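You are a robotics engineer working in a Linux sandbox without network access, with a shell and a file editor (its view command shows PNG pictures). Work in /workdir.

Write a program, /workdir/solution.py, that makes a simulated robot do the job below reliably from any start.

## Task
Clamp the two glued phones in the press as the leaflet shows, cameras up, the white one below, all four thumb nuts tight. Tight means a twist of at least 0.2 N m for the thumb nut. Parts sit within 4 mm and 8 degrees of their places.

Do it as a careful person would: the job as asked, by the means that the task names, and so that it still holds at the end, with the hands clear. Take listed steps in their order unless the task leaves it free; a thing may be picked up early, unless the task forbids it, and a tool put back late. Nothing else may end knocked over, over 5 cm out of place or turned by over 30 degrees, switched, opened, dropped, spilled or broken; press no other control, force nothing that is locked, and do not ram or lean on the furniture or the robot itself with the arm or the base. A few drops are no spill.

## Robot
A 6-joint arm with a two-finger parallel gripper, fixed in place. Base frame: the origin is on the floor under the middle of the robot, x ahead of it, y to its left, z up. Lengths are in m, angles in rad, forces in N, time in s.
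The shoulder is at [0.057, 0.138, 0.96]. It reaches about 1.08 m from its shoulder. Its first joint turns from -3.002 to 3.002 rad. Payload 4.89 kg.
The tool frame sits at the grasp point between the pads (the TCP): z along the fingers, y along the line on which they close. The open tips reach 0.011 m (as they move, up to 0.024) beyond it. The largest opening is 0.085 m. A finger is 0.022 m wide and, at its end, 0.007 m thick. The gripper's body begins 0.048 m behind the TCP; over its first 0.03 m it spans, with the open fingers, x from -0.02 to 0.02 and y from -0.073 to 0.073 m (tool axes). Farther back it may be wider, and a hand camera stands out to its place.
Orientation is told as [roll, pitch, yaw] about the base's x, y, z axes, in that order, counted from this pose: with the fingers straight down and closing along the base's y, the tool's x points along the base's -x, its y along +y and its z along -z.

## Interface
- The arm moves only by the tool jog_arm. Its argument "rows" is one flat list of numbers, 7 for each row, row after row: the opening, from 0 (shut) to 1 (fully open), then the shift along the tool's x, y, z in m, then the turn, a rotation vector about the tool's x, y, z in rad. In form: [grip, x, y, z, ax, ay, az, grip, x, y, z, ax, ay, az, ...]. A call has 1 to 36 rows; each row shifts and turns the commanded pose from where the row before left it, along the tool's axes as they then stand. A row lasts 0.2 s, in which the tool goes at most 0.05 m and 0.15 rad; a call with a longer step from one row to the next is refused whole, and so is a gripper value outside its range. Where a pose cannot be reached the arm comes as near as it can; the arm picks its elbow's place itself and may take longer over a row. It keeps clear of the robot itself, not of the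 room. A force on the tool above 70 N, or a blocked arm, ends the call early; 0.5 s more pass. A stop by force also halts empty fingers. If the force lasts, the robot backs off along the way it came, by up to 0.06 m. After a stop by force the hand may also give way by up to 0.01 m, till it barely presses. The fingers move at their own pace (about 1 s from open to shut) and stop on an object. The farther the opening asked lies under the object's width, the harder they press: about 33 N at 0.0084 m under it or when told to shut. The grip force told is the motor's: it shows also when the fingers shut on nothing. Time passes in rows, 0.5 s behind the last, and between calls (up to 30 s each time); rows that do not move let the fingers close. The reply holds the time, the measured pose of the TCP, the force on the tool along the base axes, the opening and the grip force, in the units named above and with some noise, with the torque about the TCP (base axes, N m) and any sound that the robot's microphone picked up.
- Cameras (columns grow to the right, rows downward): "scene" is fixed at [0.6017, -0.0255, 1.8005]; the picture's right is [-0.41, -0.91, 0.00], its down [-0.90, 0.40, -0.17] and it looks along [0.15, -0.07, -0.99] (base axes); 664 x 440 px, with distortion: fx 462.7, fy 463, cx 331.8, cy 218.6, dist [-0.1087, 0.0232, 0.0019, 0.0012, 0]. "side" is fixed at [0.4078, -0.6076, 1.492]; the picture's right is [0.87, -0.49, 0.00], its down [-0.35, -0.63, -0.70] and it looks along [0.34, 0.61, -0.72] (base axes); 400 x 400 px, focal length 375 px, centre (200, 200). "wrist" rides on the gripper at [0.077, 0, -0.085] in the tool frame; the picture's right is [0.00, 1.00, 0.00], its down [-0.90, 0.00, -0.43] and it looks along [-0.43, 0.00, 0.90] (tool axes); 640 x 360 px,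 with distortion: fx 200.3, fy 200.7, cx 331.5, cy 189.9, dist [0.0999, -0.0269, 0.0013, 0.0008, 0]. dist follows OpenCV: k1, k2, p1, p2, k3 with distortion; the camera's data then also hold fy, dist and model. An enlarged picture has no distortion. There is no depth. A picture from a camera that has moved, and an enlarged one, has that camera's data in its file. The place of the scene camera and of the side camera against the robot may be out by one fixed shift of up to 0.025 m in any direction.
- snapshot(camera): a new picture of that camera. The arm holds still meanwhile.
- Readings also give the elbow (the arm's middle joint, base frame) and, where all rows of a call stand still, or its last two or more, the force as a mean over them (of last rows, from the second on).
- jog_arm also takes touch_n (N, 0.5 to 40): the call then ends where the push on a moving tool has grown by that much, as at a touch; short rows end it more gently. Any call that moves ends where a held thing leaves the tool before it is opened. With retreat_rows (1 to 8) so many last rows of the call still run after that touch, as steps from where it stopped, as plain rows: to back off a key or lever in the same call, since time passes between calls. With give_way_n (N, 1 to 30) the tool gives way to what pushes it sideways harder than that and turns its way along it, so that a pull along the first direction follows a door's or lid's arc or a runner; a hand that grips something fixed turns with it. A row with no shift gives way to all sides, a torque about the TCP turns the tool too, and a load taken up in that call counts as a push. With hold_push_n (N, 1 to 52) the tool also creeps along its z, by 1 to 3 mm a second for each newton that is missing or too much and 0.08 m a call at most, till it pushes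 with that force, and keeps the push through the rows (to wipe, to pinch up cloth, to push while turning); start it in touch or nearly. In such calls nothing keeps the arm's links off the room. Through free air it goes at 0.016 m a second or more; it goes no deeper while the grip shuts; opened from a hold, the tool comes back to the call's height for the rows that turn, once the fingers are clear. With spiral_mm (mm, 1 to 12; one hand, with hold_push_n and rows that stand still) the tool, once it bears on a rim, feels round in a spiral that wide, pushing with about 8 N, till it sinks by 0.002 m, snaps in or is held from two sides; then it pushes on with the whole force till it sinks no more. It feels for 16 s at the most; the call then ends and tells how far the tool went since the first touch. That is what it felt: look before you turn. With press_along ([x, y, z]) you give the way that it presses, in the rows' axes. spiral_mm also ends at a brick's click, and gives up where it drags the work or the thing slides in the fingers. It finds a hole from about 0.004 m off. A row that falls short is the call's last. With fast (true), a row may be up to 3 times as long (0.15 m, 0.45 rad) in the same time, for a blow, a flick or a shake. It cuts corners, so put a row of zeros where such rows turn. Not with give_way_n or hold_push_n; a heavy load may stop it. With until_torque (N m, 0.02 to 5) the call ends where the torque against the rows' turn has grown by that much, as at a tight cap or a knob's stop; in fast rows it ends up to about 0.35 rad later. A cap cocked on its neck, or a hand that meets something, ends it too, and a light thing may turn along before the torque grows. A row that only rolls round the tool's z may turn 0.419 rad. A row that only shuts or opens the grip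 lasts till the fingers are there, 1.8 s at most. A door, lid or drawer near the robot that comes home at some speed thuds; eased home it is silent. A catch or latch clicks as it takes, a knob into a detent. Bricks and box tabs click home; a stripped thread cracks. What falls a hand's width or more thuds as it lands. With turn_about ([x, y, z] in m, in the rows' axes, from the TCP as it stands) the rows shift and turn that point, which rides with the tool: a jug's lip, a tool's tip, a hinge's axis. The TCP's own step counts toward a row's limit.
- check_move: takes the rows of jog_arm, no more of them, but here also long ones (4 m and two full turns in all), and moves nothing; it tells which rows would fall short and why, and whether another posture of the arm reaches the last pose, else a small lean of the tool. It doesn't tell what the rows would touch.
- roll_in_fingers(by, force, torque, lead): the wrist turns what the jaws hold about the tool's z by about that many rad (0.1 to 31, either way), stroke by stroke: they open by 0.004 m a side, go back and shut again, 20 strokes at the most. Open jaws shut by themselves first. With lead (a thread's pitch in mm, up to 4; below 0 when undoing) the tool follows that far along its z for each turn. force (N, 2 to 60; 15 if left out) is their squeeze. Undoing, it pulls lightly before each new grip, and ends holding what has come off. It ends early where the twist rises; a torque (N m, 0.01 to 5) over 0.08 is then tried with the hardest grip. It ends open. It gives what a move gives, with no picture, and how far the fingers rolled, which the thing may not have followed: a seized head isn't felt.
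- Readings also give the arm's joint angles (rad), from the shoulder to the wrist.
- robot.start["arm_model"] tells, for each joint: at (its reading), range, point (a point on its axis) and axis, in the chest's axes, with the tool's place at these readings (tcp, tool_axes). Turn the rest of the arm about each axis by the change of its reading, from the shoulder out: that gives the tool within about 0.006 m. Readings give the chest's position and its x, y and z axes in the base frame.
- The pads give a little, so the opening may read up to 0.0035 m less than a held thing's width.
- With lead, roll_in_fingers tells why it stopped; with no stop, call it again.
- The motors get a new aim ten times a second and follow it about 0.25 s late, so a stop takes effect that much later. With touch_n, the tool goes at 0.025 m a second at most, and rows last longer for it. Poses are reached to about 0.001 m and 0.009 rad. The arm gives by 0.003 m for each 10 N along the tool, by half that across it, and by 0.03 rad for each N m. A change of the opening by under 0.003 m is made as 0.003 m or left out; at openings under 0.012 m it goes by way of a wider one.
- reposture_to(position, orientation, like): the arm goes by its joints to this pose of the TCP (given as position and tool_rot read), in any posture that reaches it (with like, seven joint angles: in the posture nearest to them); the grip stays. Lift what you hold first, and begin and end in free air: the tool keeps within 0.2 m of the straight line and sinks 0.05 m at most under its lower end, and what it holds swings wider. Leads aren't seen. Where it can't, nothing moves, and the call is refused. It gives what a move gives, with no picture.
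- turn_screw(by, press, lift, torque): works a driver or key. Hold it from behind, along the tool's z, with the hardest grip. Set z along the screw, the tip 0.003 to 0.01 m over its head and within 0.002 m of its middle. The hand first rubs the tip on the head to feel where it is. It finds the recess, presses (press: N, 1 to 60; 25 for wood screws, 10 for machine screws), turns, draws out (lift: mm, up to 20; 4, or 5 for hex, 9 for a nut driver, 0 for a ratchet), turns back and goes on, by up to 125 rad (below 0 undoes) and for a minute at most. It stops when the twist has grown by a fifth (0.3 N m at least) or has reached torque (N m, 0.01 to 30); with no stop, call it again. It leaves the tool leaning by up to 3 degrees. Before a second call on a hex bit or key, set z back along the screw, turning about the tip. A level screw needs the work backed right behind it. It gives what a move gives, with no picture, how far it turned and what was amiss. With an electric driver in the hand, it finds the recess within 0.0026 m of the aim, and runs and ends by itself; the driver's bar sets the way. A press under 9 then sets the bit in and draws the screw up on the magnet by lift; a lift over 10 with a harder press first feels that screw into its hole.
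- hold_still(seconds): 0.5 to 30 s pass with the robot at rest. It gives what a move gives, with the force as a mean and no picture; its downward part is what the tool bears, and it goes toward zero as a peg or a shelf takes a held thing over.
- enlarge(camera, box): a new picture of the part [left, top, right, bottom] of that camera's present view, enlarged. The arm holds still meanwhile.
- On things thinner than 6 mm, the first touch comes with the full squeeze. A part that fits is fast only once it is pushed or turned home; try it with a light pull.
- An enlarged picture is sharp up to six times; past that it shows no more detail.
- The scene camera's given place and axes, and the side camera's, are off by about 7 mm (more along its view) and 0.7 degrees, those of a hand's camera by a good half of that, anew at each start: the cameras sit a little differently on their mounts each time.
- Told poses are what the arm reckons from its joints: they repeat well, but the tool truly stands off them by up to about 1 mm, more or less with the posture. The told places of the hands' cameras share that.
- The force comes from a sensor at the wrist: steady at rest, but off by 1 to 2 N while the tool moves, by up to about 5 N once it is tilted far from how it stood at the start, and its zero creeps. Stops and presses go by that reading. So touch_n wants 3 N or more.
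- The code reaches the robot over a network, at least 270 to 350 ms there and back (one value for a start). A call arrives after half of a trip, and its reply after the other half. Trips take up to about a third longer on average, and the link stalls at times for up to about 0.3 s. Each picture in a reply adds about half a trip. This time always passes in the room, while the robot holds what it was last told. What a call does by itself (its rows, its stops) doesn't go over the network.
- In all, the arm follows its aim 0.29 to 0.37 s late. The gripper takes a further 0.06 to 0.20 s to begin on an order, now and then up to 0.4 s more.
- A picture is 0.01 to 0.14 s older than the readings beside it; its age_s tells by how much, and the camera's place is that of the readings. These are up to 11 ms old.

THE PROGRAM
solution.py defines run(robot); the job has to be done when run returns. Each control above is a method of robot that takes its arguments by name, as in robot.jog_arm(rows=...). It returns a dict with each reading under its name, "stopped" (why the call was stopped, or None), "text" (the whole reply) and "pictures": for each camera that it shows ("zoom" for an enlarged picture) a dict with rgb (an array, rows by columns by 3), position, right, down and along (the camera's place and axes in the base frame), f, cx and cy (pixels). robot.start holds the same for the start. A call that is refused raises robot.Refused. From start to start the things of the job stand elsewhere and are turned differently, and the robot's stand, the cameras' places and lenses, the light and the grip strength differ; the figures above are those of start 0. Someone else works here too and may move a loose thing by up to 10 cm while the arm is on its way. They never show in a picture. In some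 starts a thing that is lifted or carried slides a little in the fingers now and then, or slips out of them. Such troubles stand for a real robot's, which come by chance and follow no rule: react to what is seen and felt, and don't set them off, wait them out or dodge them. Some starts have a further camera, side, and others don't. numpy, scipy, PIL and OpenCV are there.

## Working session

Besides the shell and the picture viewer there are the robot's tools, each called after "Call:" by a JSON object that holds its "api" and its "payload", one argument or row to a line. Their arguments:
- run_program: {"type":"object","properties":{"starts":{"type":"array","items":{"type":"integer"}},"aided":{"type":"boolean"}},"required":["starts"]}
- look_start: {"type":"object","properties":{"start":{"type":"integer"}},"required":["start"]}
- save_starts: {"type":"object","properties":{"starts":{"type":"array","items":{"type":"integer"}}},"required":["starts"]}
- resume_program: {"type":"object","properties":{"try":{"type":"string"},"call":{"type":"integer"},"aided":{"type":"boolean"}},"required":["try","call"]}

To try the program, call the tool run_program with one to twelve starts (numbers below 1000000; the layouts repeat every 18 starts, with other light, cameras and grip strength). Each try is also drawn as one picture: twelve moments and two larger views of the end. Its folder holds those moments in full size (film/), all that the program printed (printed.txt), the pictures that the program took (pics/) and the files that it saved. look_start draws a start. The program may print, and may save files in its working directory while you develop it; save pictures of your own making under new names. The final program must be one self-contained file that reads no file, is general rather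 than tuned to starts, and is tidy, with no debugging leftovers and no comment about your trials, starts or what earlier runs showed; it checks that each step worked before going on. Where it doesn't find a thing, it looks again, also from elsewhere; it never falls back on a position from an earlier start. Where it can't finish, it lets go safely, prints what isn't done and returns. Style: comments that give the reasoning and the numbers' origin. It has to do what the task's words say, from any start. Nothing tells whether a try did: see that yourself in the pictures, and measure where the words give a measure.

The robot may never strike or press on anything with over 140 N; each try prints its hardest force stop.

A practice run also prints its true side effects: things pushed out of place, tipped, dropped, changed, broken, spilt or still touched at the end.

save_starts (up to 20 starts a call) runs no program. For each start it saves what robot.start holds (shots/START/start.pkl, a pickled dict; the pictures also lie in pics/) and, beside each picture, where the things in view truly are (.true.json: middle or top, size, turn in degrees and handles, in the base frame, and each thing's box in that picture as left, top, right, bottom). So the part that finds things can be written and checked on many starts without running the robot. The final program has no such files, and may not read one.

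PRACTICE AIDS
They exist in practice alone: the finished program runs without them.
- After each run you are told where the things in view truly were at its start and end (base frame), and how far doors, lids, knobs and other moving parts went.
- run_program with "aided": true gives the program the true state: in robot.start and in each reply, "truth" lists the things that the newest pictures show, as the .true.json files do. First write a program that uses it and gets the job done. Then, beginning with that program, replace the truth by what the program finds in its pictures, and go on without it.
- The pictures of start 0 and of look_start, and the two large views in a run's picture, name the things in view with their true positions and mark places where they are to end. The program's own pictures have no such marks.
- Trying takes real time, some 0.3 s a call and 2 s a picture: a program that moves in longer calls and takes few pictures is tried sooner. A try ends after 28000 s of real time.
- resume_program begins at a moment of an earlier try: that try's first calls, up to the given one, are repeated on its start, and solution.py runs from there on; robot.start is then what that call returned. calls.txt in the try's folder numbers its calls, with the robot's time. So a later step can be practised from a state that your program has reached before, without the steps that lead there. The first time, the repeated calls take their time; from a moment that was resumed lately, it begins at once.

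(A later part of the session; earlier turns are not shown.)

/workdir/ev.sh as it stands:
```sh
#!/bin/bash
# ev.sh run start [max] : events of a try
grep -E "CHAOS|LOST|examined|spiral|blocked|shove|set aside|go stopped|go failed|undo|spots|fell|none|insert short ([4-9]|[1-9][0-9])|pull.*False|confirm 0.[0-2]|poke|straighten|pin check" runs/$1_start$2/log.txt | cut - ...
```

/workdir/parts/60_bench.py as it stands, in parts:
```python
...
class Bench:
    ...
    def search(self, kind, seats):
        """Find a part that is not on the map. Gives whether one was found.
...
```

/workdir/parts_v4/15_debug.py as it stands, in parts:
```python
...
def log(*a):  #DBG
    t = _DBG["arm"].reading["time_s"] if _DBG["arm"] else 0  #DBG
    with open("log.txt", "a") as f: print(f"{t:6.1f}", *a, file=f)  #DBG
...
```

```bash
cd /workdir && for s in 89 95 96 97 98 99 200 201 202 203 204 205; do echo "== $s"; ./ev.sh 032 $s | cut -c1-190 | head -30; done
```

```text
== 89
  73.9 LOST stop pin 0.0 [-69.8  -0.4  84.1] [ 115.8 -137.8   -0. ] 
  99.6 examined stop pin [-70.  -0.] score 0.94 at [-70.5   0.2  33. ] lean 0 s008 
  99.6 fell into its seat
 352.0 examined buffer sleeve [  93. -197.] score 0.97 at [ 182.6 -157.9    7. ] lean 0 s032 
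 378.8 examined buffer sleeve [ 183. -158.] score 0.98 at [ 182.4 -157.9    7. ] lean 0 s033 
== 95
  79.2 insert short 5.1 stopped in row 5: the force on the tool changed by [-0.3, -0.4, -0.9] 0.01
  91.8 LOST stop pin 0.0 [-69.6   0.4  93.1] [-126.4  125.8    3. ] stopped in row 3: the held thing left the tool; the commande
 118.0 examined stop pin [-70.   0.] score 0.90 at [-69.9  -0.5  33. ] lean 0 s009 
 118.0 fell into its seat
 252.0 examined silicone pad [-205.  -69.] score 0.90 at [-259.6 -123.8    4. ] lean 0 s021 
 279.1 examined silicone pad [-260. -124.] score 0.86 at [-259.4 -123.9    4.6] lean 0 s022 
 548.1 go stopped: stopped in row 7: the held thing left the tool; the commanded pose is  0.0168
 548.1 LOST thumb nut 0.0168 [  27.3 -107.2  152.5] [174.6 -42.3   0.2] stopped in row 7: the held thing left the tool; the commande
 571.0 examined thumb nut [  27. -107.] score 0.94 at [  20.4 -139.8   10. ] lean 0 s047 
 613.4 set aside short -2.8 lean 0 at [199. -69.   0.] True
 646.2 pull sunk -3.9 False [0.0, 0.3, -1.2]
 667.1 set aside short -0.3 lean 0 at [179.  51.   0.] True
 712.5 pull sunk -4.5 False [0.7, 0.6, -1.5]
 851.9 pull sunk -4.6 False [0.3, 0.2, -1.0]
 873.1 set aside short -1.0 lean 0 at [199. -89.   0.] True
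1017.8 pull sunk -4.5 False [0.3, 0.8, -0.9]
== 96
 241.5   best of 190: none
 250.1   best of 30: none
 269.1 examined silicone pad [-279.  233.] score 0.97 at [-280.2  232.6    4. ] lean 0 s024 
 269.1   best of 16360: none
 269.1   best of 114: none
 269.1   best of 114: none
 269.1   best of 114: none
 269.1 shove 0.07 [-0.98636887 -0.16454924  0.        ]
 288.9 shoved None [2.9, -0.2, 0.7]
 315.4 examined silicone pad [-269.  164.] score 0.97 at [-268.3  165.7    4. ] lean 0 s025 
 488.8 insert short 22.2 stopped in row 5: the force on the tool changed by [0.0, -0.3, -1.3] 0.018
 508.9 spiral short -1.7 [-1.2 -3.4] time_s: 508.9
== 97
 434.9 examined thumb nut [  95. -199.] score 0.92 at [ 177.9 -149.    10. ] lean 0 s043 
 466.4 examined thumb nut [ 178. -149.] score 0.91 at [ 177.8 -149.1   10. ] lean 0 s044 
 494.0 go stopped: stopped in row 8: the held thing left the tool; the commanded pose is  0.0163
 494.0 LOST thumb nut 0.0163 [ 150.5 -111.   151.3] [   4.6 -179.9   -0.2] stopped in row 8: the held thing left the tool; the commande
 520.1 examined thumb nut [ 150. -111.] score 0.93 at [ 128.1 -142.    10. ] lean 0 s045 
== 98
  64.8 go stopped: stopped in row 6: the held thing left the tool; the commanded pose is  0.0
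  64.8 LOST stop pin 0.0 [-184.7  104.4  186.4] [ 127.3 -127.2    0. ] stopped in row 6: the held thing left the tool; the commande
  88.9 examined stop pin [-185.  104.] score 0.82 at [-185.2  105.1   31. ] lean 0 s007 
== 99
 244.0 examined silicone pad [-191.   27.] score 0.96 at [-283.5   47.     4. ] lean 0 s024 
 269.7 examined silicone pad [-284.   47.] score 0.99 at [-283.4   46.8    4.4] lean 0 s025 
 448.2 insert short 23.3 stopped in row 4: the force on the tool changed by [-0.4, 0.0, -0.7] 0.0163
 461.9 spiral short -1.0 [-1.2  0.9] time_s: 461.9
== 200
 248.9 examined silicone pad [-372.   -7.] score 0.99 at [-374.6   -6.3    4. ] lean 0 s024 
== 201
 258.2 go stopped: stopped in row 7: the held thing left the tool; the commanded pose is  0.0443
 258.2 LOST silicone pad 0.0443 [-340.9  125.1  148.1] [-117.2  136.4    0.8] stopped in row 7: the held thing left the tool; the commande
 283.5 examined silicone pad [-341.  125.] score 0.95 at [-278.7  114.6    4.6] lean 0 s025 
 328.5 pin check 0.92 tint 1.00 lean 1.1 [-0.7  0.8] s027 
 334.7 pin check 0.95 tint 0.98 lean 0.3 [ 0.3 -0. ] s028 
 388.5 insert short 23.4 stopped in row 5: the force on the tool changed by [-0.2, 1.3, 0.7] 0.0165
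 392.3 spiral short 1.1 [-0.5 -0. ] time_s: 392.3
 416.1 insert short 23.7 stopped in row 5: the force on the tool changed by [-0.2, 0.8, 0.3] 0.0167
 421.9 spiral short 1.1 [-0.8 -0.2] time_s: 421.9
 454.5 insert short 23.5 stopped in row 5: the force on the tool changed by [0.0, 1.0, 0.1] 0.0181
 458.9 spiral short 0.9 [-0.7  0.6] time_s: 458.9
== 202
== 203
== 204
  97.6 insert short 9.6 stopped in row 5: the force on the tool changed by [-0.5, 0.7, 0.8] 0.0101
 116.2 spiral short -1.9 [-1.2  0.2] time_s: 116.2
 220.6 examined silicone pad [-312.  -22.] score 0.96 at [-288.    55.1    4. ] lean 0 s019 
 246.5 examined silicone pad [-288.   55.] score 0.94 at [-288.2   55.1    4. ] lean 0 s020 
 313.2   best of 190: none
 317.4   best of 190: none
 317.4   best of 114: none
 317.4   best of 114: none
 317.4 shove 0.05 [-0.98626406 -0.1651763   0.        ]
 328.5 shoved None [2.6, 0.6, 2.8]
 386.1 insert short 12.5 stopped in row 8: the force on the tool changed by [-0.2, 1.8, -2.6] 0.0238
 393.4 insert short 30.8 stopped in row 4: the force on the tool changed by [-1.4, 0.9, -2.7] 0.0238
 400.5 insert short 30.9 stopped in row 4: the force on the tool changed by [-1.0, 0.3, -1.8] 0.0238
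 410.4 insert short 30.4 stopped in row 4: the force on the tool changed by [0.6, 0.8, -1.9] 0.0238
 417.4 insert short 32.1 stopped in row 3: the force on the tool changed by [-0.2, -0.3, -1.3] 0.0238
 434.9 pin check 0.80 tint 1.00 lean 0.4 [-0.3  0.1] s037 
 441.1 pin check 0.82 tint 0.98 lean 1.0 [ 0.3 -0.7] s038 
 525.4 insert short 22.5 stopped in row 6: the force on the tool changed by [-0.3, 0.7, -0.1] 0.0176
 530.2 spiral short 0.0 [0.3 1.6] time_s: 530.2
 559.0 insert short 23.3 stopped in row 5: the force on the tool changed by [0.1, -1.0, 0.9] 0.018
 563.1 spiral short -1.1 [0.2 1.5] time_s: 563.1
== 205
 290.9 examined press plate [260.  59.] score 0.86 at [259.4  59.4   4.8] lean 0 s028 
```

```bash
cd /workdir && awk '$1>520 && $1<1060' runs/032_start95/log.txt | cut -c1-200 | grep -v "stroke [1-9]" | head -130
```

```text
 522.1 settle [-0.45 -0.   -0.19]
 525.1 settle [-0.15  0.1  -0.09]
 527.8 insert short 0.3  [0.1, 0.6, 5.1] 0.018
 531.1 confirm 0.74
 531.1 === mount thumb nut real 640
 531.1   best of 36 (0.1s) cost 0.0/0.0 gap 48.7 yaw/lean 10.0 [0. 0. 0.] spare 0.387 j6 -0.68 w 26.0 True
 534.0 sight thumb nut 0.75 [ 0.5 -1.4 -0. ] [0. 0. 0.] s045
 534.0   best of 36 (0.1s) cost 0.0/0.0 gap 49.1 yaw/lean 10.0 [0. 0. 0.] spare 0.386 j6 -0.69 w 26.0 True
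 536.6 sight thumb nut 0.82 [-0.  -0.1 -0. ] [0. 0. 0.] s046
 543.0 gripped 0.0248 True [-0.3  0.  27.5] [  15.7 -179.2   -0. ] [0.0, 0.0, 0.0]
 545.5   best of 11 (0.1s) cost -8.5/-3.3 gap 4.0 yaw/lean 140.0 [-0. -0.  0.] spare 0.134 j6 -2.84 w 26.0 True
 548.1 go stopped: stopped in row 7: the held thing left the tool; the commanded pose is  0.0168
 548.1 LOST thumb nut 0.0168 [  27.3 -107.2  152.5] [174.6 -42.3   0.2] stopped in row 7: the held thing left the tool; the commande
 551.6 === mount thumb nut real 658
 571.0    hypothesis 0.00 like 0.81 share 0.57 lean 90 0.01 0.3 False [ 650. -148.  740.]
 571.0    hypothesis 0.00 like 0.87 share 0.56 lean 99 0.01 0.3 False [ 650. -150.  741.]
 571.0    hypothesis 0.94 like 0.84 share 0.94 lean 0 0.0 0 False [ 650. -149.  740.]
 571.0    hypothesis 0.54 like 0.78 share 0.54 lean 180 0.0 0 False [ 650. -149.  735.]
 571.0    hypothesis 0.41 like 0.88 share 0.41 lean 90 0.0 0 False [ 651. -150.  743.]
 571.0    hypothesis 0.34 like 0.88 share 0.34 lean 90 0.0 0 False [ 649. -150.  743.]
 571.0    hypothesis 0.41 like 0.89 share 0.41 lean 90 0.0 0 False [ 650. -150.  743.]
 571.0    hypothesis 0.37 like 0.88 share 0.37 lean 90 0.0 0 False [ 650. -151.  743.]
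 571.0    hypothesis 0.39 like 0.89 share 0.39 lean 90 0.0 0 False [ 649. -150.  743.]
 571.0    hypothesis 0.42 like 0.89 share 0.42 lean 90 0.0 0 False [ 649. -151.  743.]
 571.0    hypothesis 0.40 like 0.89 share 0.40 lean 90 0.0 0 False [ 649. -150.  743.]
 571.0    hypothesis 0.39 like 0.88 share 0.39 lean 90 0.0 0 False [ 650. -150.  743.]
 571.0    hypothesis 0.00 like 0.81 share 0.59 lean 78 0.01 0.3 False [ 649. -149.  740.]
 571.0    hypothesis 0.00 like 0.82 share 0.58 lean 85 0.01 0.3 False [ 650. -150.  740.]
 571.0    hypothesis 0.94 like 0.85 share 0.94 lean 0 0.0 0 False [ 650. -149.  740.]
 571.0    hypothesis 0.54 like 0.78 share 0.54 lean 180 0.0 0 False [ 650. -149.  735.]
 571.0    hypothesis 0.41 like 0.88 share 0.41 lean 90 0.0 0 False [ 651. -150.  743.]
 571.0    hypothesis 0.34 like 0.88 share 0.34 lean 90 0.0 0 False [ 649. -150.  743.]
 571.0    hypothesis 0.41 like 0.89 share 0.41 lean 90 0.0 0 False [ 650. -150.  743.]
 571.0    hypothesis 0.37 like 0.88 share 0.37 lean 90 0.0 0 False [ 650. -151.  743.]
 571.0    hypothesis 0.42 like 0.90 share 0.42 lean 90 0.0 0 False [ 651. -150.  743.]
 571.0    hypothesis 0.42 like 0.89 share 0.42 lean 90 0.0 0 False [ 649. -151.  743.]
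 571.0    hypothesis 0.40 like 0.89 share 0.40 lean 90 0.0 0 False [ 649. -150.  743.]
 571.0    hypothesis 0.39 like 0.88 share 0.39 lean 90 0.0 0 False [ 650. -150.  743.]
 571.0    hypothesis 0.00 like 0.82 share 0.53 lean 86 0.01 0.3 False [ 650. -149.  740.]
 571.0    hypothesis 0.00 like 0.84 share 0.56 lean 97 0.01 0.3 False [ 649. -150.  741.]
 571.0    hypothesis 0.93 like 0.86 share 0.93 lean 0 0.0 0 False [ 650. -149.  740.]
 571.0    hypothesis 0.54 like 0.79 share 0.54 lean 180 0.0 0 False [ 650. -149.  735.]
 571.0    hypothesis 0.41 like 0.88 share 0.41 lean 90 0.0 0 False [ 651. -150.  743.]
 571.0    hypothesis 0.34 like 0.88 share 0.34 lean 90 0.0 0 False [ 649. -150.  743.]
 571.0    hypothesis 0.41 like 0.89 share 0.41 lean 90 0.0 0 False [ 650. -150.  743.]
 571.0    hypothesis 0.39 like 0.88 share 0.39 lean 90 0.0 0 False [ 650. -151.  743.]
 571.0    hypothesis 0.40 like 0.88 share 0.40 lean 90 0.0 0 False [ 650. -150.  743.]
 571.0    hypothesis 0.42 like 0.89 share 0.42 lean 90 0.0 0 False [ 649. -151.  743.]
 571.0    hypothesis 0.40 like 0.89 share 0.40 lean 90 0.0 0 False [ 649. -150.  743.]
 571.0    hypothesis 0.39 like 0.88 share 0.39 lean 90 0.0 0 False [ 650. -150.  743.]
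 571.0    hypothesis 0.00 like 0.80 share 0.59 lean 84 0.01 0.3 False [ 651. -150.  740.]
 571.0    hypothesis 0.00 like 0.83 share 0.53 lean 93 0.01 0.3 False [ 649. -149.  740.]
 571.0    hypothesis 0.94 like 0.86 share 0.94 lean 0 0.0 0 False [ 650. -149.  740.]
 571.0    hypothesis 0.55 like 0.77 share 0.55 lean 180 0.0 0 False [ 650. -149.  735.]
 571.0    hypothesis 0.41 like 0.88 share 0.41 lean 90 0.0 0 False [ 651. -150.  743.]
 571.0    hypothesis 0.35 like 0.88 share 0.35 lean 90 0.0 0 False [ 649. -150.  743.]
 571.0    hypothesis 0.42 like 0.89 share 0.42 lean 90 0.0 0 False [ 650. -150.  743.]
 571.0    hypothesis 0.35 like 0.90 share 0.35 lean 90 0.0 0 False [ 649. -149.  743.]
 571.0    hypothesis 0.40 like 0.89 share 0.40 lean 90 0.0 0 False [ 649. -150.  743.]
 571.0    hypothesis 0.42 like 0.89 share 0.42 lean 90 0.0 0 False [ 649. -151.  743.]
 571.0    hypothesis 0.40 like 0.89 share 0.40 lean 90 0.0 0 False [ 649. -150.  743.]
 571.0    hypothesis 0.40 like 0.89 share 0.40 lean 90 0.0 0 False [ 651. -150.  743.]
 571.0    hypothesis 0.00 like 0.87 share 0.54 lean 109 0.01 0.3 False [ 649. -149.  741.]
 571.0    hypothesis 0.00 like 0.80 share 0.61 lean 77 0.01 0.3 False [ 650. -150.  740.]
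 571.0    hypothesis 0.94 like 0.85 share 0.94 lean 0 0.0 0 False [ 650. -149.  740.]
 571.0    hypothesis 0.55 like 0.78 share 0.55 lean 180 0.0 0 False [ 650. -149.  735.]
 571.0    hypothesis 0.41 like 0.88 share 0.41 lean 90 0.0 0 False [ 651. -150.  743.]
 571.0    hypothesis 0.34 like 0.88 share 0.34 lean 90 0.0 0 False [ 649. -150.  743.]
 571.0    hypothesis 0.41 like 0.89 share 0.41 lean 90 0.0 0 False [ 650. -150.  743.]
 571.0    hypothesis 0.37 like 0.88 share 0.37 lean 90 0.0 0 False [ 650. -151.  743.]
 571.0    hypothesis 0.40 like 0.89 share 0.40 lean 90 0.0 0 False [ 650. -150.  743.]
 571.0    hypothesis 0.42 like 0.89 share 0.42 lean 90 0.0 0 False [ 649. -151.  743.]
 571.0    hypothesis 0.40 like 0.89 share 0.40 lean 90 0.0 0 False [ 649. -150.  743.]
 571.0    hypothesis 0.40 like 0.88 share 0.40 lean 90 0.0 0 False [ 650. -150.  743.]
 571.0    hypothesis 0.07 like 0.22 share 0.19 lean 0 0 0 True [ 826. -177.  822.]
 571.0    hypothesis 0.06 like 0.14 share 0.25 lean 0 0 0 True [758. -82. 822.]
 571.0    hypothesis 0.08 like 0.24 share 0.19 lean 0 0 0 True [823. -81. 822.]
 571.0    hypothesis 0.05 like 0.14 share 0.22 lean 0 0 0 True [ 755. -177.  822.]
 571.0 examined thumb nut [  27. -107.] score 0.94 at [  20.4 -139.8   10. ] lean 0 s047 
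 571.0   best of 36 (0.1s) cost 0.0/0.0 gap 20.3 yaw/lean -150.0 [0. 0. 0.] spare 0.322 j6 2.15 w 26.0 True
 590.4 gripped 0.0268 True [-0.1  0.  27.7] [   3.3 -179.9   -0. ] [0.1, 0.6, 0.6]
 595.1   best of 13 (0.0s) cost -8.6/-2.6 gap 4.0 yaw/lean 142.0 [-0. -0.  0.] spare 0.134 j6 -2.88 w 26.0 True
 604.9 held thumb nut 0.94 [2.6 0.2 0.9] [-0.  0. -0.]
 604.9   steady 0.2 [-1.1 -0.3 -0. ] [-0.  0. -0.] s048
 604.9   best of 600 (1.3s) cost 0.0/0.0 gap 54.2 yaw/lean 120.0 [-0. -0.  0.] spare 0.192 j6 -2.74 w 25.0 True
 613.4 set aside short -2.8 lean 0 at [199. -69.   0.] True
 618.9 === mount thumb nut real 727
 618.9   best of 36 (0.1s) cost 0.0/0.0 gap 25.9 yaw/lean 140.0 [0. 0. 0.] spare 0.341 j6 -2.78 w 26.0 True
 621.8 sight thumb nut 0.82 [-0.2 -1.1 -0. ] [0. 0. 0.] s049
 621.8   best of 36 (0.1s) cost 0.0/0.0 gap 26.8 yaw/lean 140.0 [0. 0. 0.] spare 0.341 j6 -2.78 w 26.0 True
 624.3 sight thumb nut 0.85 [-0.1  0.  -0.1] [0. 0. 0.] s050
 630.1 gripped 0.0268 True [ 0.3  0.  26.9] [169.1 -61.6  -0.2] [-0.1, 0.3, 1.2]
 632.4   best of 10 (0.0s) cost -8.5/-4.0 gap 4.0 yaw/lean 140.0 [ 0. -0.  0.] spare 0.134 j6 -2.84 w 26.0 True
 634.9 held thumb nut 0.82 [1.2 0.3 1. ] [-0.  -0.4  0. ]
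 634.9   steady 0.83 [1.9 0.3 0.1] [-0.  0.  0.] s051
 634.9   best of 10 (0.0s) cost -8.5/-4.2 gap 4.2 yaw/lean 140.0 [-0. -0.  0.] spare 0.136 j6 -2.84 w 26.0 True
 637.5 settle [ 0.09 -0.14 -0.17]
 639.7 nut sunk 0.2 [0.2, -0.5, 1.0]
 644.1 first stroke sunk -0.0 None [2.0, 0.3, 3.2]
 646.2 pull sunk -3.9 False [0.0, 0.3, -1.2]
 646.2   best of 13 (0.0s) cost -8.5/-2.5 gap 4.2 yaw/lean 140.0 [-0. -0.  0.] spare 0.136 j6 -2.84 w 26.0 True
 658.7 held thumb nut 0.92 [1.1 0.2 0.9] [-0.  -0.2 -0. ]
 658.7   steady 0.94 [1.8 0.2 0.1] [-0.  0. -0.] s052
 658.7   best of 600 (1.1s) cost 0.0/0.0 gap 37.4 yaw/lean 135.0 [-0. -0.  0.] spare 0.091 j6 -2.89 w 25.0 True
 667.1 set aside short -0.3 lean 0 at [179.  51.   0.] True
 672.6 === mount thumb nut real 793
 672.6   best of 36 (0.1s) cost 0.0/0.7 gap 13.6 yaw/lean 10.0 [0. 0. 0.] spare 0.277 j6 -0.59 w 26.0 True
 677.2 sight thumb nut 0.81 [ 0.1 -0.8 -0. ] [0. 0. 0.] s053
 677.2   best of 36 (0.1s) cost 0.0/0.0 gap 13.6 yaw/lean 10.0 [0. 0. 0.] spare 0.277 j6 -0.59 w 26.0 True
 679.8 sight thumb nut 0.87 [ 0.1 -0.2 -0.1] [0. 0. 0.] s054
 685.7 gripped 0.0268 True [ 0.4  0.  26.7] [  15.7 -179.3   -0. ] [0.6, 0.5, 0.4]
 688.0   best of 11 (0.0s) cost -8.5/-3.3 gap 4.0 yaw/lean 140.0 [0. 0. 0.] spare 0.135 j6 -2.84 w 26.0 True
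 692.5 held thumb nut 0.84 [-0.4  0.2  0.7] [ 0.  -0.1 -0. ]
 692.5   steady 0.86 [0.2 0.2 0. ] [ 0.   0.1 -0. ] s055
 692.5   best of 10 (0.0s) cost -8.5/-4.0 gap 4.0 yaw/lean 140.0 [ 0. -0.  0.] spare 0.135 j6 -2.84 w 26.0 True
 695.1 settle [0.6  0.48 0.29]
 698.1 settle [0.61 0.3  0.58]
 701.2 settle [ 0.01  0.6  -0.22]
 706.1 nut sunk -0.3 [-0.2, 0.0, 0.5]
 710.4 first stroke sunk 1.0 None [1.0, 1.5, 2.5]
 712.5 pull sunk -4.5 False [0.7, 0.6, -1.5]
 712.5   best of 13 (0.0s) cost -8.5/-2.3 gap 4.0 yaw/lean 140.0 [ 0. -0.  0.] spare 0.135 j6 -2.84 w 26.0 True
 724.8 held thumb nut 0.9 [-2.3  0.2 -0. ] [ 0.  -0.2 -0. ]
 724.8   steady 0.9 [-2.2  0.2 -0.1] [0. 0. 0.] s056
 724.8   best of 10 (0.0s) cost -8.5/-4.1 gap 4.1 yaw/lean 140.0 [ 0. -0.  0.] spare 0.133 j6 -2.84 w 26.0 True
 727.4 settle [-0.1   0.06  0.06]
 729.6 nut sunk 3.5 [-0.1, -0.5, 0.3]
 734.4 first stroke sunk 4.7 None [3.8, 0.1, -1.4]
 736.0 pull sunk 4.7 True [2.4, -1.3, -1.2]
 745.0 centred [0.8 0.1] [1.9, -0.8, 0.3] 0.0268
```

```bash
cd /workdir && head -14 runs/032_start204/log.txt | cut -c1-220; awk '$1>350 && $1<500' runs/032_start204/log.txt | cut -c1-220 | head -80
```

```text
   7.4 first sight 0.92
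  13.0 calib 0.95 [-4.  -7.9 -0.4] [ 0.   0.  -0.1] s001
  17.2 calib 0.97 [-0.5 -0.5 -0.9] [ 0.  0. -0.] s002
  19.9 calib 0.97 [ 0.1 -0.4 -0. ] [ 0.  0. -0.] s003
  24.0 calib 0.82 [ 6.5 -3.3  0.7] [ 0.   0.  -0.1] s004
  24.0 adjust median miss 0.13 dz -1.5
  35.0 touch [0.7385, -0.0308, 0.7714] off by 6.6
  35.0 adjust median miss 0.13 dz 0.0
  35.0 press [738.6 -31.  729.2] [  0.   0. -90.] mount [-4.6 -1.  -7. ] [0.3 0.5 0.1] scene [-11.7   4.   24.3] [ 0.   0.  -0.2]
  41.6 mat [-291. -216.  291.  138.]
  41.6 leaflet 0.74 [ 93.5 200.    1.3] [0.6 0.  2.3]
  41.6   stock silicone pad 0.95 [-280.  232.]
  41.6   stock silicone pad 0.93 [-313.  -23.]
  41.6   stock press plate 0.86 [202.  65.]
 352.4 held silicone pad 0.96 [ 1.6 -1.7  0.1] [ 0.  -0.3 -0.2]
 352.4   steady 0.96 [ 1.6 -1.7  0. ] [ 0.  -0.2 -0.2] s028
 352.4   best of 2 (0.0s) cost 0.0/5.3 gap 2.8 yaw/lean -90.0 [0. 0. 0.] spare 0.244 j6 1.32 w 55.0 True
 354.9 settle [-0.35  0.11 -0.01]
 358.6 insert short 0.3 stopped in row 12: the force on the tool changed b [-2.2, 0.2, 1.8] 0.0547
 361.8 confirm 1.00
 361.8 === mount press plate real 453
 361.8   best of 36 (0.1s) cost 0.0/0.0 gap 45.2 yaw/lean -100.0 [0. 0. 0.] spare 0.148 j6 1.27 w 24.0 True
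 364.9 sight press plate 0.79 [-1.6  1.1  0.5] [ 0.  0. -0.] s029
 364.9   best of 36 (0.1s) cost 0.0/0.0 gap 45.2 yaw/lean -100.0 [0. 0. 0.] spare 0.149 j6 1.27 w 24.0 True
 367.4 sight press plate 0.65 [0.4 0.6 0.5] [ 0.   0.  -0.2] s030
 373.1 gripped 0.0238 True [-0.4  0.  35.2] [-1.783e+02 -2.440e+01  1.000e-01] [-1.5, 0.2, 1.7]
 375.5   best of 2 (0.0s) cost 0.0/0.1 gap 11.1 yaw/lean -74.0 [ 0. -0.  0.] spare 0.241 j6 1.05 w 24.0 True
 378.0 held press plate 0.87 [ 1.6 -1.6 -0.9] [ 0.2 -0.2 -0. ]
 378.0   steady 0.56 [ 1.3 -1.5 -0.1] [-0.   0.1 -0.1] s031
 378.0   best of 2 (0.0s) cost 0.0/0.2 gap 10.1 yaw/lean -74.0 [0. 0. 0.] spare 0.241 j6 1.05 w 24.0 True
 380.6 settle [0.92 0.31 0.2 ]
 383.5 settle [ 0.12  0.21 -0.  ]
 386.1 insert short 12.5 stopped in row 8: the force on the tool changed by [-0.2, 1.8, -2.6] 0.0238
 386.1   best of 2 (0.1s) cost 0.0/0.2 gap 10.1 yaw/lean -74.0 [0. 0. 0.] spare 0.241 j6 1.05 w 24.0 True
 389.2 held press plate 0.85 [-0.  -1.6 -0.1] [ 0.2 -0.1 -0.1]
 389.2   steady 0.85 [-0.  -1.6 -0. ] [ 0.1 -0.1 -0.1] s032
 389.2   best of 2 (0.0s) cost 0.0/0.3 gap 10.0 yaw/lean -75.0 [0. 0. 0.] spare 0.241 j6 1.05 w 24.0 True
 391.8 settle [ 0.22 -0.13 -0.09]
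 393.4 insert short 30.8 stopped in row 4: the force on the tool changed by [-1.4, 0.9, -2.7] 0.0238
 393.4   best of 2 (0.0s) cost 0.0/0.3 gap 10.0 yaw/lean -75.0 [0. 0. 0.] spare 0.241 j6 1.05 w 24.0 True
 396.2 held press plate 0.85 [ 0.  -1.6 -0.1] [ 0.2 -0.1 -0. ]
 396.2   steady 0.84 [ 0.  -1.7 -0. ] [ 0.  -0.1 -0. ] s033
 396.2   best of 2 (0.0s) cost 0.0/0.3 gap 10.0 yaw/lean -75.0 [0. 0. 0.] spare 0.240 j6 1.05 w 24.0 True
 398.9 settle [-0.38 -0.12  0.02]
 400.5 insert short 30.9 stopped in row 4: the force on the tool changed by [-1.0, 0.3, -1.8] 0.0238
 400.5   best of 2 (0.0s) cost 0.0/0.3 gap 10.0 yaw/lean -75.0 [0. 0. 0.] spare 0.241 j6 1.05 w 24.0 True
 403.4 held press plate 0.87 [-0.  -1.6 -0.1] [ 0.2  0.1 -0. ]
 403.4   steady 0.86 [ 0.  -1.7 -0. ] [ 0.  0. -0.] s034
 403.4   best of 2 (0.0s) cost 0.0/0.3 gap 9.9 yaw/lean -75.0 [0. 0. 0.] spare 0.243 j6 1.05 w 24.0 True
 406.0 settle [-0.48 -0.3   0.13]
 408.8 settle [-0.2  -0.17  0.24]
 410.4 insert short 30.4 stopped in row 4: the force on the tool changed by [0.6, 0.8, -1.9] 0.0238
 410.4   best of 2 (0.0s) cost 0.0/0.3 gap 9.9 yaw/lean -75.0 [0. 0. 0.] spare 0.242 j6 1.05 w 24.0 True
 413.4 held press plate 0.88 [ 0.1 -1.6 -0.2] [ 0.2 -1.4  0. ]
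 413.4   steady 0.7 [-0.1 -1.6  0. ] [ 0.1 -0.4  0. ] s035
 413.4   best of 2 (0.0s) cost 0.0/0.4 gap 9.4 yaw/lean -75.0 [0. 2. 0.] spare 0.240 j6 1.04 w 24.0 True
 416.0 settle [ 0.17 -0.08 -0.01]
 417.4 insert short 32.1 stopped in row 3: the force on the tool changed by [-0.2, -0.3, -1.3] 0.0238
 417.4   best of 2 (0.0s) cost 0.0/0.4 gap 9.4 yaw/lean -75.0 [0. 2. 0.] spare 0.240 j6 1.04 w 24.0 True
 420.3 held press plate 0.87 [ 0.  -1.6 -0. ] [ 0.2 -0.2 -0. ]
 420.3   steady 0.87 [ 0.  -1.7  0. ] [ 0.1 -0.2 -0.1] s036
 420.3   best of 2 (0.0s) cost 0.0/0.5 gap 9.3 yaw/lean -75.0 [1. 2. 0.] spare 0.240 j6 1.04 w 24.0 True
 423.0 settle [-0.56 -0.4   0.08]
 425.9 settle [ 0.24 -0.1   0.28]
 429.1 insert short 0.7 stopped in row 10: the force on the tool changed b [0.0, -0.6, -0.9] 0.0238
 432.6 confirm 0.77
 434.9 pin check 0.80 tint 1.00 lean 0.4 [-0.3  0.1] s037 
 441.1 pin check 0.82 tint 0.98 lean 1.0 [ 0.3 -0.7] s038 
 441.1 === mount buffer sleeve real 547
 441.1   best of 36 (0.1s) cost 0.0/0.1 gap 11.6 yaw/lean 70.0 [0. 0. 0.] spare 0.421 j6 -1.64 w 18.0 True
 444.0 sight buffer sleeve 0.99 [-0.1  0.6 -0.1] [0. 0. 0.] s039
 444.0   best of 36 (0.1s) cost 0.0/0.0 gap 11.9 yaw/lean 70.0 [0. 0. 0.] spare 0.422 j6 -1.64 w 18.0 True
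 446.3 sight buffer sleeve 1.0 [ 0.5 -0.  -0.1] [0. 0. 0.] s040
 451.9 gripped 0.0176 True [-0.1 -0.  27.1] [ 103.2 -147.4   -0. ] [-0.5, 0.2, 0.8]
 454.4   best of 36 (0.1s) cost -0.0/9.1 gap 2.7 yaw/lean 80.0 [ 0. -0.  0.] spare 0.204 j6 -1.70 w 18.0 True
 456.9 held buffer sleeve 0.93 [-0.3 -1.8 -0.3] [-0. -0.  0.]
 456.9   steady 0.93 [-0.5 -1.8 -0. ] [-0.  0.  0.] s041
 456.9   best of 36 (0.1s) cost -0.0/9.2 gap 2.7 yaw/lean 80.0 [-0. -0.  0.] spare 0.204 j6 -1.70 w 18.0 True
 459.4 settle [ 0.37  0.42 -0.08]
 462.2 settle [0.14 0.35 0.02]
 464.9 insert short 1.2  [-1.5, 0.1, 5.5] 0.0176
 468.7 confirm 0.74
 468.7 === mount buffer sleeve real 580
 468.7   best of 36 (0.1s) cost 0.0/0.0 gap 20.8 yaw/lean 100.0 [0. 0. 0.] spare 0.286 j6 -1.73 w 18.0 True
 472.0 sight buffer sleeve 0.98 [ 0.5 -0.7 -0.1] [0. 0. 0.] s042
 472.0   best of 36 (0.1s) cost 0.0/0.0 gap 20.8 yaw/lean 100.0 [0. 0. 0.] spare 0.286 j6 -1.73 w 18.0 True
 474.5 sight buffer sleeve 1.0 [ 0.8  0.2 -0.1] [0. 0. 0.] s043
 480.1 gripped 0.0176 True [-0.3  0.  27.1] [ 137.7 -115.6   -0.3] [-0.4, -0.3, 0.4]
 482.5   best of 36 (0.1s) cost -0.0/9.2 gap 2.7 yaw/lean 90.0 [ 0. -0.  0.] spare 0.275 j6 -1.76 w 18.0 True
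 484.6 held buffer sleeve 0.94 [-0.2 -1.7  0.1] [ 0.   0.1 -0. ]
 484.6   steady 0.94 [-0.1 -1.7  0. ] [ 0.  0. -0.] s044
 484.6   best of 36 (0.1s) cost -0.0/9.2 gap 2.7 yaw/lean 90.0 [ 0. -0.  0.] spare 0.275 j6 -1.76 w 18.0 True
 487.2 settle [ 0.37 -0.08  0.1 ]
 489.8 insert short 1.1  [-1.9, 0.3, 7.2] 0.0176
```

```bash
cd /workdir && sed -n 296,308p parts/70_job.py; cat > t40.py <<'EOF'
import glob,re,numpy as np
rows=[]
for d in sorted(glob.glob('runs/0[23][0-9]_start*')):
    r=d.split('/')[1][:3]
    if r not in ('021','025','028','031','032'): continue
    try: L=open(d+'/log.txt').read().splitlines()
    except: continue
    ys=[];xs={};kind=None;ins={};press=None;mount=None;pull=0;spir=[]
    for l in L:
        m=re.search(r'=== mount (.*?) real',l)
        if m: kind=m.group(1)
        m=re.search(r'held (.*?) ([\d.]+) \[\s*(\S+)\s+(\S+)\s+(\S+?)\s*\]',l)
        if m and float(m.group(2))>0.7:
            try: ys.append(float(m.group(4)))
            except: pass
        m=re.search(r'insert short (\S+)',l)
        if m: ins.setdefault(kind,[]).append(float(m.group(1)))
        if ' press [' in l and 'mount' in l: press=l
        if 'pull sunk' in l and 'False' in l: pull+=1
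    f={k:sum(s>3.5 for s in v) for k,v in ins.items()}
    print(d[5:], 'y %.1f'%np.median(ys), {k.split()[-1]:v for k,v in f.items() if v}, 'pull',pull, press[13:36] if press else None, press[press.index('mount'):press.index('scene')])
EOF
python3 t40.py
```

```text
        if steady_share > share - (0.2 if kind is NUT else 0.06):
            frame, share = steady, steady_share
        log("  steady", round(steady_share, 2), show(inverse(pivot) @ steady @ inverse(expected) @ pivot), sketch(view, [(shape, frame)], "held " + kind.name))  #DBG
        if share < 0.4:
            return False
        part.frame = inverse(hand) @ frame
        part.note_lens(view, hand)
        part.frame[1, 3] = 0             # the fingers centre it better than the camera measures
        return True

    def plan_place(self, seat):
        """The hand's pose that puts the held part on a seat, in any turn that suits the part."""
        part, kind = self.held, self.held.kind
021_start54 y 0.6 {} pull 0 [839.3 -29.3 729.7] [ - mount [1.9 3.  0.6] [-0.4 -0.1  0.5] 
021_start55 y 1.0 {} pull 0 [789.1 -29.5 728.7] [ - mount [ 0.6  3.1 -5.4] [-0.1 -0.1 -0.2] 
021_start56 y 0.4 {'plate': 2, 'sleeve': 1} pull 1 [739.3  19.8 729.3] [ - mount [-3.3 -0.3 -2. ] [-0.1  0.3  0. ] 
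021_start57 y -0.1 {'phone': 1, 'sleeve': 1} pull 0 [ 791.  -179.6  729.7]  mount [ 0.8 -2.2  2.4] [ 0.4 -0.3  0.1] 
021_start58 y 0.4 {} pull 15 [ 501.9 -614.   728.8]  mount [-1.1 -1.9  0.9] [-0.3  0.1  0.1] 
021_start59 y 0.4 {} pull 0 [ 789.1 -129.8  729.5]  mount [-1.7 -2.8 -4.8] [ 0.  -0.3  0.5] 
021_start60 y -0.5 {'pin': 1, 'sleeve': 1} pull 0 [741.  -29.9 729.1] [ - mount [ 6.1  0.2 -0.8] [-0.5 -0.2  0.2] 
021_start61 y -0.5 {} pull 0 [790.2  21.  730.2] [   mount [ 2.  -2.8  0.9] [-0.2  0.1 -0.4] 
021_start62 y 0.0 {} pull 0 [689.7 -30.9 729.9] [ - mount [-0.4  1.7  2.8] [ 0.  -0.2  0. ] 
021_start63 y 0.0 {} pull 0 [ 739.1 -129.4  729.8]  mount [ 0.1 -4.   4.5] [-0.   0.1 -0.1] 
021_start64 y -0.5 {'sleeve': 3} pull 3 [791.  -79.8 729.8] [ - mount [ 1.4  0.  -0.2] [0.  0.  0.3] 
021_start65 y -0.5 {'phone': 1, 'sleeve': 1} pull 0 [690.6 -29.5 729.7] [ - mount [-0.  -2.6  3. ] [-0.1 -0.   0.2] 
025_start66 y -1.0 {} pull 0 [739.6 -80.4 729.6] [   mount [ 0.6 -1.8 -7.2] [ 0.1 -0.2  0.3] 
025_start67 y 0.5 {'plate': 1} pull 0 [739.9 -29.9 729.1] [ - mount [-0.3  0.2  0. ] [-0.1 -0.1  0.1] 
025_start68 y -0.5 {'sleeve': 2} pull 0 [ 840.8 -130.1  729.7]  mount [-2.2 -1.6  8.5] [-0.4  0.  -0.2] 
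025_start69 y 0.3 {} pull 0 [738.9  21.  729.7] [   mount [-6.9  1.4 -5.7] [-0.2  0.1  0. ] 
025_start70 y -0.5 {'phone': 1, 'sleeve': 2} pull 0 [ 788.9 -130.4  728.1]  mount [-2.6  0.9  1. ] [-0.4 -0.4 -0.3] 
025_start71 y 0.0 {'pad': 1, 'sleeve': 2} pull 0 [788.8  21.4 728.9] [   mount [-3.2 -0.5  2.3] [ 0.1 -0.1  0.2] 
025_start72 y -0.7 {} pull 0 [840.8 -30.4 729.7] [ - mount [0.2 1.4 1.2] [0.5 0.  0.5] 
025_start73 y 0.0 {'phone': 1, 'plate': 3, 'sleeve': 3} pull 7 [791.1 -29.8 730.4] [   mount [-1.3 -1.1 -7.7] [ 0.2 -0.2 -0.4] 
025_start74 y 0.6 {} pull 0 [739.9  20.7 729.8] [ - mount [-1.6 -2.  -0.4] [-0.2  0.2 -0.6] 
025_start75 y -1.0 {'pin': 1} pull 0 [ 790.4 -180.4  729.9]  mount [ 3.5 -0.7 -1. ] [ 0.  -0.1  0.5] 
025_start76 y 0.0 {'sleeve': 1} pull 0 [ 502.6 -615.1  729.4]  mount [-1.1 -1.  -1.8] [-0.  -0.1  0.5] 
025_start77 y 0.1 {'plate': 1} pull 0 [ 790.  -129.3  729.5]  mount [ 0.9 -1.6 -2.4] [ 0.1  0.  -0. ] 
028_start56 y 0.2 {'plate': 1, 'sleeve': 2} pull 0 [739.3  19.8 729.5] [ - mount [-3.6 -0.2 -2.2] [-0.1  0.3 -0. ] 
028_start58 y 0.4 {'plate': 4} pull 4 [ 501.9 -614.   728.8]  mount [-1.2 -1.4  0.8] [-0.2  0.1 -0. ] 
028_start64 y -0.6 {'phone': 1, 'sleeve': 3} pull 0 [791.  -79.9 729.8] [ - mount [ 1.4 -0.  -0.2] [0.  0.  0.3] 
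028_start73 y 0.2 {'phone': 3, 'plate': 3, 'sleeve': 4} pull 0 [791.2 -29.8 730.4] [   mount [-1.  -1.3 -7.7] [ 0.2 -0.2 -0.5] 
028_start78 y 0.2 {} pull 0 [739.6 -29.6 730.1] [   mount [ 1.5  3.5 -1.3] [-0.1  0.1 -0. ] 
028_start79 y 0.9 {'sleeve': 1} pull 0 [790.7  20.6 729.5] [ - mount [-3.1 -0.8 -3.8] [0.1 0.  0.8] 
028_start80 y -0.3 {} pull 0 [689.7 -29.9 729.7] [ - mount [-0.8 -4.7 -0.2] [-0.2  0.1 -0. ] 
028_start81 y 0.2 {'phone': 1, 'sleeve': 1} pull 0 [ 740.6 -128.5  730. ]  mount [ 3.9 -2.5  2. ] [ 0.2  0.2 -0.1] 
028_start82 y -0.5 {} pull 0 [789.7 -80.1 729.7] [ - mount [1.6 1.1 3.4] [-0.9 -0.3 -0. ] 
028_start83 y -0.2 {'sleeve': 2} pull 0 [690.8 -29.4 729.6] [   mount [ -2.4  -1.8 -11.4] [-0.5  0.4  0.1] 
028_start84 y -0.3 {'sleeve': 2} pull 0 [740.8 -80.1 729.8] [ - mount [-3.7  2.2 -3.8] [-0.5  0.4  0. ] 
028_start85 y -0.5 {} pull 0 [739.2 -29.3 729.7] [   mount [-3.4  0.2  3.6] [ 0.1 -0.4 -0. ] 
031_start58 y 0.4 {} pull 0 [ 501.9 -614.1  728.8]  mount [-1.2 -1.4  0.8] [-0.2  0.1 -0.1] 
031_start64 y -0.5 {'sleeve': 3} pull 0 [791.  -79.8 729.8] [ - mount [ 1.5  0.  -0.2] [ 0.  -0.   0.4] 
031_start84 y -0.1 {} pull 0 [740.7 -80.2 730.1] [ - mount [-3.2  2.2 -4.1] [-0.5  0.3  0.2] 
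031_start86 y -0.7 {} pull 0 [ 839.9 -130.8  729.9]  mount [ 1.6 -6.1 -5.1] [ 0.1 -0.5  0.4] 
031_start87 y 0.3 {'plate': 2} pull 0 [739.9  21.8 730.1] [   mount [ 2.  -0.8  2.7] [ 0.  -0.2  0.3] 
031_start88 y 0.9 {'sleeve': 1} pull 0 [ 789.9 -128.7  729.9]  mount [-2.3  3.7 -0.1] [ 0.4 -0.8 -0.2] 
031_start89 y nan {} pull 0 [790.9  20.6 730.5] [   mount [-0.6 -3.6  1.8] [-0.2  0.1  0.2] 
031_start90 y -0.2 {'sleeve': 3} pull 0 [839.3 -30.4 728.7] [ - mount [-2.4 -1.1 -1.8] [-0.1 -0.  -0.3] 
031_start91 y 0.1 {'sleeve': 2} pull 0 [790.4 -29.7 730.1] [   mount [-1.5 -2.4  0.2] [-0.  -0.5 -0.1] 
031_start92 y 0.5 {} pull 0 [740.5  19.4 730.6] [ - mount [ 0.3  0.3 -7. ] [-0.1 -0.2  0.1] 
031_start93 y -0.3 {} pull 0 [ 790.5 -181.2  729.8]  mount [ 1.1 -2.4 -1.2] [-0.2 -0.2  0. ] 
031_start94 y -0.2 {'pin': 1, 'sleeve': 3} pull 1 [ 502.1 -615.7  730. ]  mount [-2.9  0.4 -8. ] [-0.3  0.4 -0.1] 
032_start200 y -0.3 {} pull 0 [740.4  20.  730.4] [   mount [ 4.   6.5 -0.3] [-0.6  0.1 -0.1] 
032_start201 y -0.4 {'sleeve': 3} pull 0 [ 791.1 -180.5  729.8]  mount [ 0.2 -2.6  9. ] [ 0.  -0.1  0.2] 
032_start202 y 0.1 {} pull 0 [ 503.  -615.1  730.1]  mount [ 6.5 -0.5 -0.4] [-0.4  0.3 -0.1] 
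032_start203 y 0.0 {} pull 0 [ 789.9 -129.2  729.6]  mount [-1.7  0.2  2.7] [-0.4  0.1  0.5] 
032_start204 y -1.6 {'pin': 1, 'plate': 5, 'sleeve': 2} pull 0 [738.6 -31.  729.2] [   mount [-4.6 -1.  -7. ] [0.3 0.5 0.1] 
032_start205 y 0.4 {} pull 0 [789.9  21.1 729.2] [   mount [ 2.9  2.9 -3.6] [-0.1 -0.   0.2] 
032_start89 y 1.0 {} pull 0 [790.8  20.6 730.4] [ - mount [-0.4 -4.3  2. ] [-0.3  0.   0.4] 
032_start95 y 0.2 {'pin': 1} pull 4 [ 789.6 -129.2  730.1]  mount [3.1 0.8 1.3] [-0.2 -0.   0.2] 
032_start96 y 0.1 {'sleeve': 1} pull 0 [740.4 -29.6 730.4] [ - mount [ 3.4 -1.9 -2.7] [0.1 0.2 0.3] 
032_start97 y 0.1 {} pull 0 [789.7  19.6 729.6] [ - mount [-1.3 -1.4 -5.7] [-0.  -0.3 -0.2] 
032_start98 y -0.9 {} pull 0 [690.1 -30.8 729.7] [ - mount [-6.1  0.   5.4] [ 0.   0.  -0.1] 
032_start99 y -0.4 {'sleeve': 1} pull 0 [ 740.7 -130.3  729.8]  mount [ 2.1 -1.8  0.2] [ 0.2  0.2 -0.1] 
numpy/_core/fromnumeric.py:3860: RuntimeWarning: Mean of empty slice.
  return _methods._mean(a, axis=axis, dtype=dtype,
numpy/_core/_methods.py:144: RuntimeWarning: invalid value encountered in scalar divide
  ret = ret.dtype.type(ret / rcount)
```

```bash
cd /workdir && cat parts/20_vision.py | sed -n 1,202p
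```

```text
# ---------------------------------------------------------------- pictures

class View:
    """A picture with its camera. `mount` corrects the told pose, `gain` the colour cast."""

    def __init__(self, picture, mount, gain=1.0):
        self.rgb = (picture["rgb"] * gain).astype(np.float32)
        self.soft = cv2.GaussianBlur(self.rgb, (0, 0), 0.8)
        axes = np.array([picture["right"], picture["down"], picture["along"]], float).T
        self.told = pose(picture["position"], Rotation.from_matrix(axes).as_matrix())
        self.camera = self.told @ mount
        self.focal = np.array([picture["f"], picture.get("fy", picture["f"])], float)
        # The told centre counts from the picture's corner, arrays from a pixel's middle.
        self.centre = np.array([picture["cx"], picture["cy"]], float) - 0.5
        self.dist = picture.get("dist")
        self.clear = np.ones(self.rgb.shape[:2], np.uint8)

    def project(self, points, camera=None):
        camera = self.camera if camera is None else camera
        local = (np.asarray(points) - camera[:3, 3]) @ camera[:3, :3]
        xy = local[..., :2] / np.maximum(local[..., 2:], 1 * MM)
        if self.dist is not None:
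            k1, k2, p1, p2, k3 = self.dist
            x, y = xy[..., 0], xy[..., 1]
            r2 = x * x + y * y
            held = np.minimum(r2, 3.5)   # the polynomial folds back beyond the picture
            gain = 1 + held * (k1 + held * (k2 + held * k3))
            xy = np.stack([x * gain + 2 * p1 * x * y + p2 * (r2 + 2 * x * x),
                           y * gain + 2 * p2 * x * y + p1 * (r2 + 2 * y * y)], -1)
        return xy * self.focal + self.centre

    def scale(self, point):
        """Pixels per metre at a point."""
        return self.focal[0] / max((point - self.camera[:3, 3]) @ self.camera[:3, 2], 0.02)

    def margin(self, point):
        """How far inside the picture's border a point is seen, in pixels."""
        uv = self.project(point)
        return min(*uv, *(self.clear.shape[::-1] - uv))

    def paint(self, image, corners, value):
        """Fill a convex body's outline in an image of this view's size."""
        outline = cv2.convexHull(np.clip(self.project(corners), -2e4, 2e4).astype(np.int32))
        cv2.fillConvexPoly(image, outline, value)

    def hide(self, corners):
        """Mark what lies behind a convex body as unseen."""
        self.paint(self.clear, corners, 0)

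    def facing(self, frame):
        """Which face of a part is in view: 1 its top, -1 its underside, 0 neither."""
        height = frame[:3, 2] @ (self.camera[:3, 3] - frame[:3, 3])
        return np.sign(height) * (abs(height) > 0.05)

    def sees(self, uv):
        height, width = self.clear.shape
        u, v = np.rint(uv[..., 0]).astype(int), np.rint(uv[..., 1]).astype(int)
        inside = (u > 1) & (u < width - 2) & (v > 1) & (v < height - 2)
        return inside & (self.clear[np.clip(v, 0, height - 1), np.clip(u, 0, width - 1)] > 0)

    def sample(self, uv):
        return np.stack([map_coordinates(self.soft[..., c], [uv[..., 1], uv[..., 0]], order=1,
                                         mode="nearest") for c in range(3)], -1)

    def colour(self, frame, points):
        """The median colour at those of a part's points that are in view, or None."""
        uv = self.project(apply(frame, points))
        uv = uv[self.sees(uv)]
        return np.median(self.sample(uv), 0) if len(uv) > len(points) / 4 else None


def contour(view, kind, frame, count=160):
    """Points (part frame) on the edges that the view should show, with their normals."""
    def seen(points):
        return view.project(apply(frame, points)).astype(np.float32)

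    def spaced(loop, number):
        loop = np.vstack([loop, loop[:1]])
        step = np.diff(seen(loop).astype(float), axis=0)
        length = np.linalg.norm(step, axis=1) + 1e-9
        run = np.r_[0, np.cumsum(length)]
        at = (np.arange(number) + 0.5) / number * run[-1]
        i = np.searchsorted(run, at) - 1
        return np.c_[loop[i] + (loop[i + 1] - loop[i]) * ((at - run[i]) / length[i])[:, None],
                     np.c_[step[i, 1], -step[i, 0]] / length[i, None]]

    hulls = [piece[cv2.convexHull(seen(piece), returnPoints=False)[:, 0]] for piece in kind.pieces]
    edges = [spaced(hull, number) for hull, number in zip(hulls, (count, count // 2))]
    if len(hulls) > 1:
        # Only the outline of both pieces together is sure to show.
        edges = [edge[[cv2.pointPolygonTest(other, uv, False) < 0
                       for uv in seen(edge[:, :3]).tolist()]]
                 for edge, other in zip(edges, map(seen, hulls[::-1]))]
    rims = [rim for rim in kind.rims if (1 if rim[0, 2] else -1) == view.facing(frame)]
    edges = np.vstack(edges + [spaced(rim, count // 3 // len(rims)) for rim in rims])
    return edges[:, :3], edges[:, 3:]


def find_edges(view, uv, normals, reach):
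    """The colour step on each normal within `reach` pixels: its place and if it is there."""
    steps = np.linspace(-reach, reach, 2 * int(min(max(2 * reach, 6), 24)) + 1)
    across = normals[:, None] * steps[None, :, None] + uv[:, None]
    ahead = view.sample(across + 0.6 * normals[:, None])
    behind = view.sample(across - 0.6 * normals[:, None])
    slope = np.linalg.norm(ahead - behind, axis=2)
    peak = (slope[:, 1:-1] >= slope[:, :-2]) & (slope[:, 1:-1] >= slope[:, 2:])
    # Of two steps of like strength the nearer is meant.
    best = np.argmax(peak * slope[:, 1:-1] * (1 - 0.6 * (steps[1:-1] / reach) ** 2), 1) + 1
    row = np.arange(len(uv))
    low, top, high = (slope[row, best + k] for k in (-1, 0, 1))
    offset = steps[best] + (steps[1] - steps[0]) * np.clip(
        0.5 * (low - high) / np.minimum(low - 2 * top + high, -1e-6), -1, 1)
    # Grain alone gives steps of about 2 levels, more in bright places.
    level = ahead[row, best].mean(1)
    found = peak[row, best - 1] & (top > 3.5 + 0.025 * level) & view.sees(uv)
    return uv + normals * offset[:, None], found


class Edges:
    """The edges that a view shows within `reach` of where a part's should be."""

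    def __init__(self, view, kind, frame, reach, count=160):
        self.view = view
        self.scale = view.scale(frame[:3, 3])
        points, normals = contour(view, kind, frame, count)
        uv = view.project(apply(frame, points))
        self.expected = max(view.sees(uv).sum(), 0.45 * len(uv))
        uv, found = find_edges(view, uv, normals, reach * self.scale)
        self.points, self.normals, self.uv = points[found], normals[found], uv[found]

    def misses(self, frame, camera=None):
        off = self.view.project(apply(frame, self.points), camera) - self.uv
        return (off * self.normals).sum(1) / self.scale


def solve(misses, spread, start, width):
    """Robust least squares for misses(x) (in m), x being held near 0 by its `spread`."""
    free = np.flatnonzero(spread)
    x = np.array(start, float)
    for _ in range(4):
        miss = misses(x)
        slopes = np.stack([(misses(x + 1e-5 * np.eye(len(x))[i]) - miss) / 1e-5 for i in free], 1)
        # Neighbouring edge points share their errors: each counts as good to 1 mm only.
        weight = 1 / (1 + (miss / width) ** 2) / MM ** 2
        hold = 1 / spread[free] ** 2
        x[free] -= np.linalg.solve(slopes.T @ (slopes * weight[:, None]) + np.diag(hold),
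                                   slopes.T @ (weight * miss) + hold * x[free])
    return x


def best_guess(view, kind, frame, pivot, guesses, grain):
    """Of many changes to a part's pose, the one that lays its edges on the picture's."""
    shrink = min(1.0, 1.5 / (view.scale(frame[:3, 3]) * grain))
    small = cv2.resize(view.rgb, None, fx=shrink, fy=shrink, interpolation=cv2.INTER_AREA)
    small = cv2.GaussianBlur(np.log(small + 25), (0, 0), 0.8)
    down, right = np.gradient(small, axis=(0, 1))
    points, normals = contour(view, kind, frame, 90)
    points = apply(inverse(pivot) @ frame, points)
    moved = np.einsum("gij,pj->gpi", turn(guesses[:, 3:]), points) + guesses[:, None, :3]
    uv = view.project(apply(pivot, moved))
    seen = view.sees(uv)
    u, v = (np.clip(np.rint((uv[..., i] + 0.5) * shrink - 0.5), 0, small.shape[1 - i] - 1)
            .astype(int) for i in (0, 1))
    slope = np.linalg.norm(right[v, u] * normals[:, :1] + down[v, u] * normals[:, 1:], axis=2)
    score = (seen * slope / (slope + 0.12)).sum(1) / np.maximum(seen.sum(1), 0.5 * len(points))
    span = np.maximum(np.abs(guesses).max(0), 1e-9)
    return guesses[np.argmax(score * (1 - 0.08 * np.linalg.norm(guesses / span, axis=1)))]


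def grid(**ranges):
    """All pose changes within the given (lowest, highest, step) of some of the six."""
    axes = [np.arange(ranges[name][0], ranges[name][1] + 1e-9, ranges[name][2])
            if name in ranges else [0.0] for name in ("x", "y", "z", "roll", "pitch", "yaw")]
    return np.stack(np.meshgrid(*axes), -1).reshape(-1, 6)


def fit(views, kind, frame, spread, pivot, guesses=None, grain=1 * MM):
    """Lay a part's edges on the pictures'. Gives its pose and the share of edges that fit.

    The part is moved along and about the axes of `pivot`: first by the best of `guesses`,
    then finely. `spread` tells how far off each of the six may be (0: known).
    """
    # Views from different postures of the arm agree to about 1 mm only.
    fine = max(0.35 * MM if len(views) == 1 else 0.9 * MM, 0.7 / views[0].scale(frame[:3, 3]))
    local = inverse(pivot) @ frame

    def placed(x):
        return pivot @ nudge(x) @ local

    def misses(x):
        at = placed(x)
        return np.concatenate([edge.misses(at) for edge in edges])

    x = np.zeros(6) if guesses is None else best_guess(views[0], kind, frame, pivot, guesses, grain)
    for reach in np.maximum([2.5 * grain, 1.5 * grain, 2.5 * fine, 0], 2 * fine):
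        edges = [Edges(view, kind, placed(x), reach) for view in views]
        if len(misses(x)) < 20:
            return frame, 0.0
        x = solve(misses, np.array(spread, float), x, reach / 4)
    return placed(x), float((np.abs(misses(x)) < fine).sum() / sum(edge.expected for edge in edges))
```

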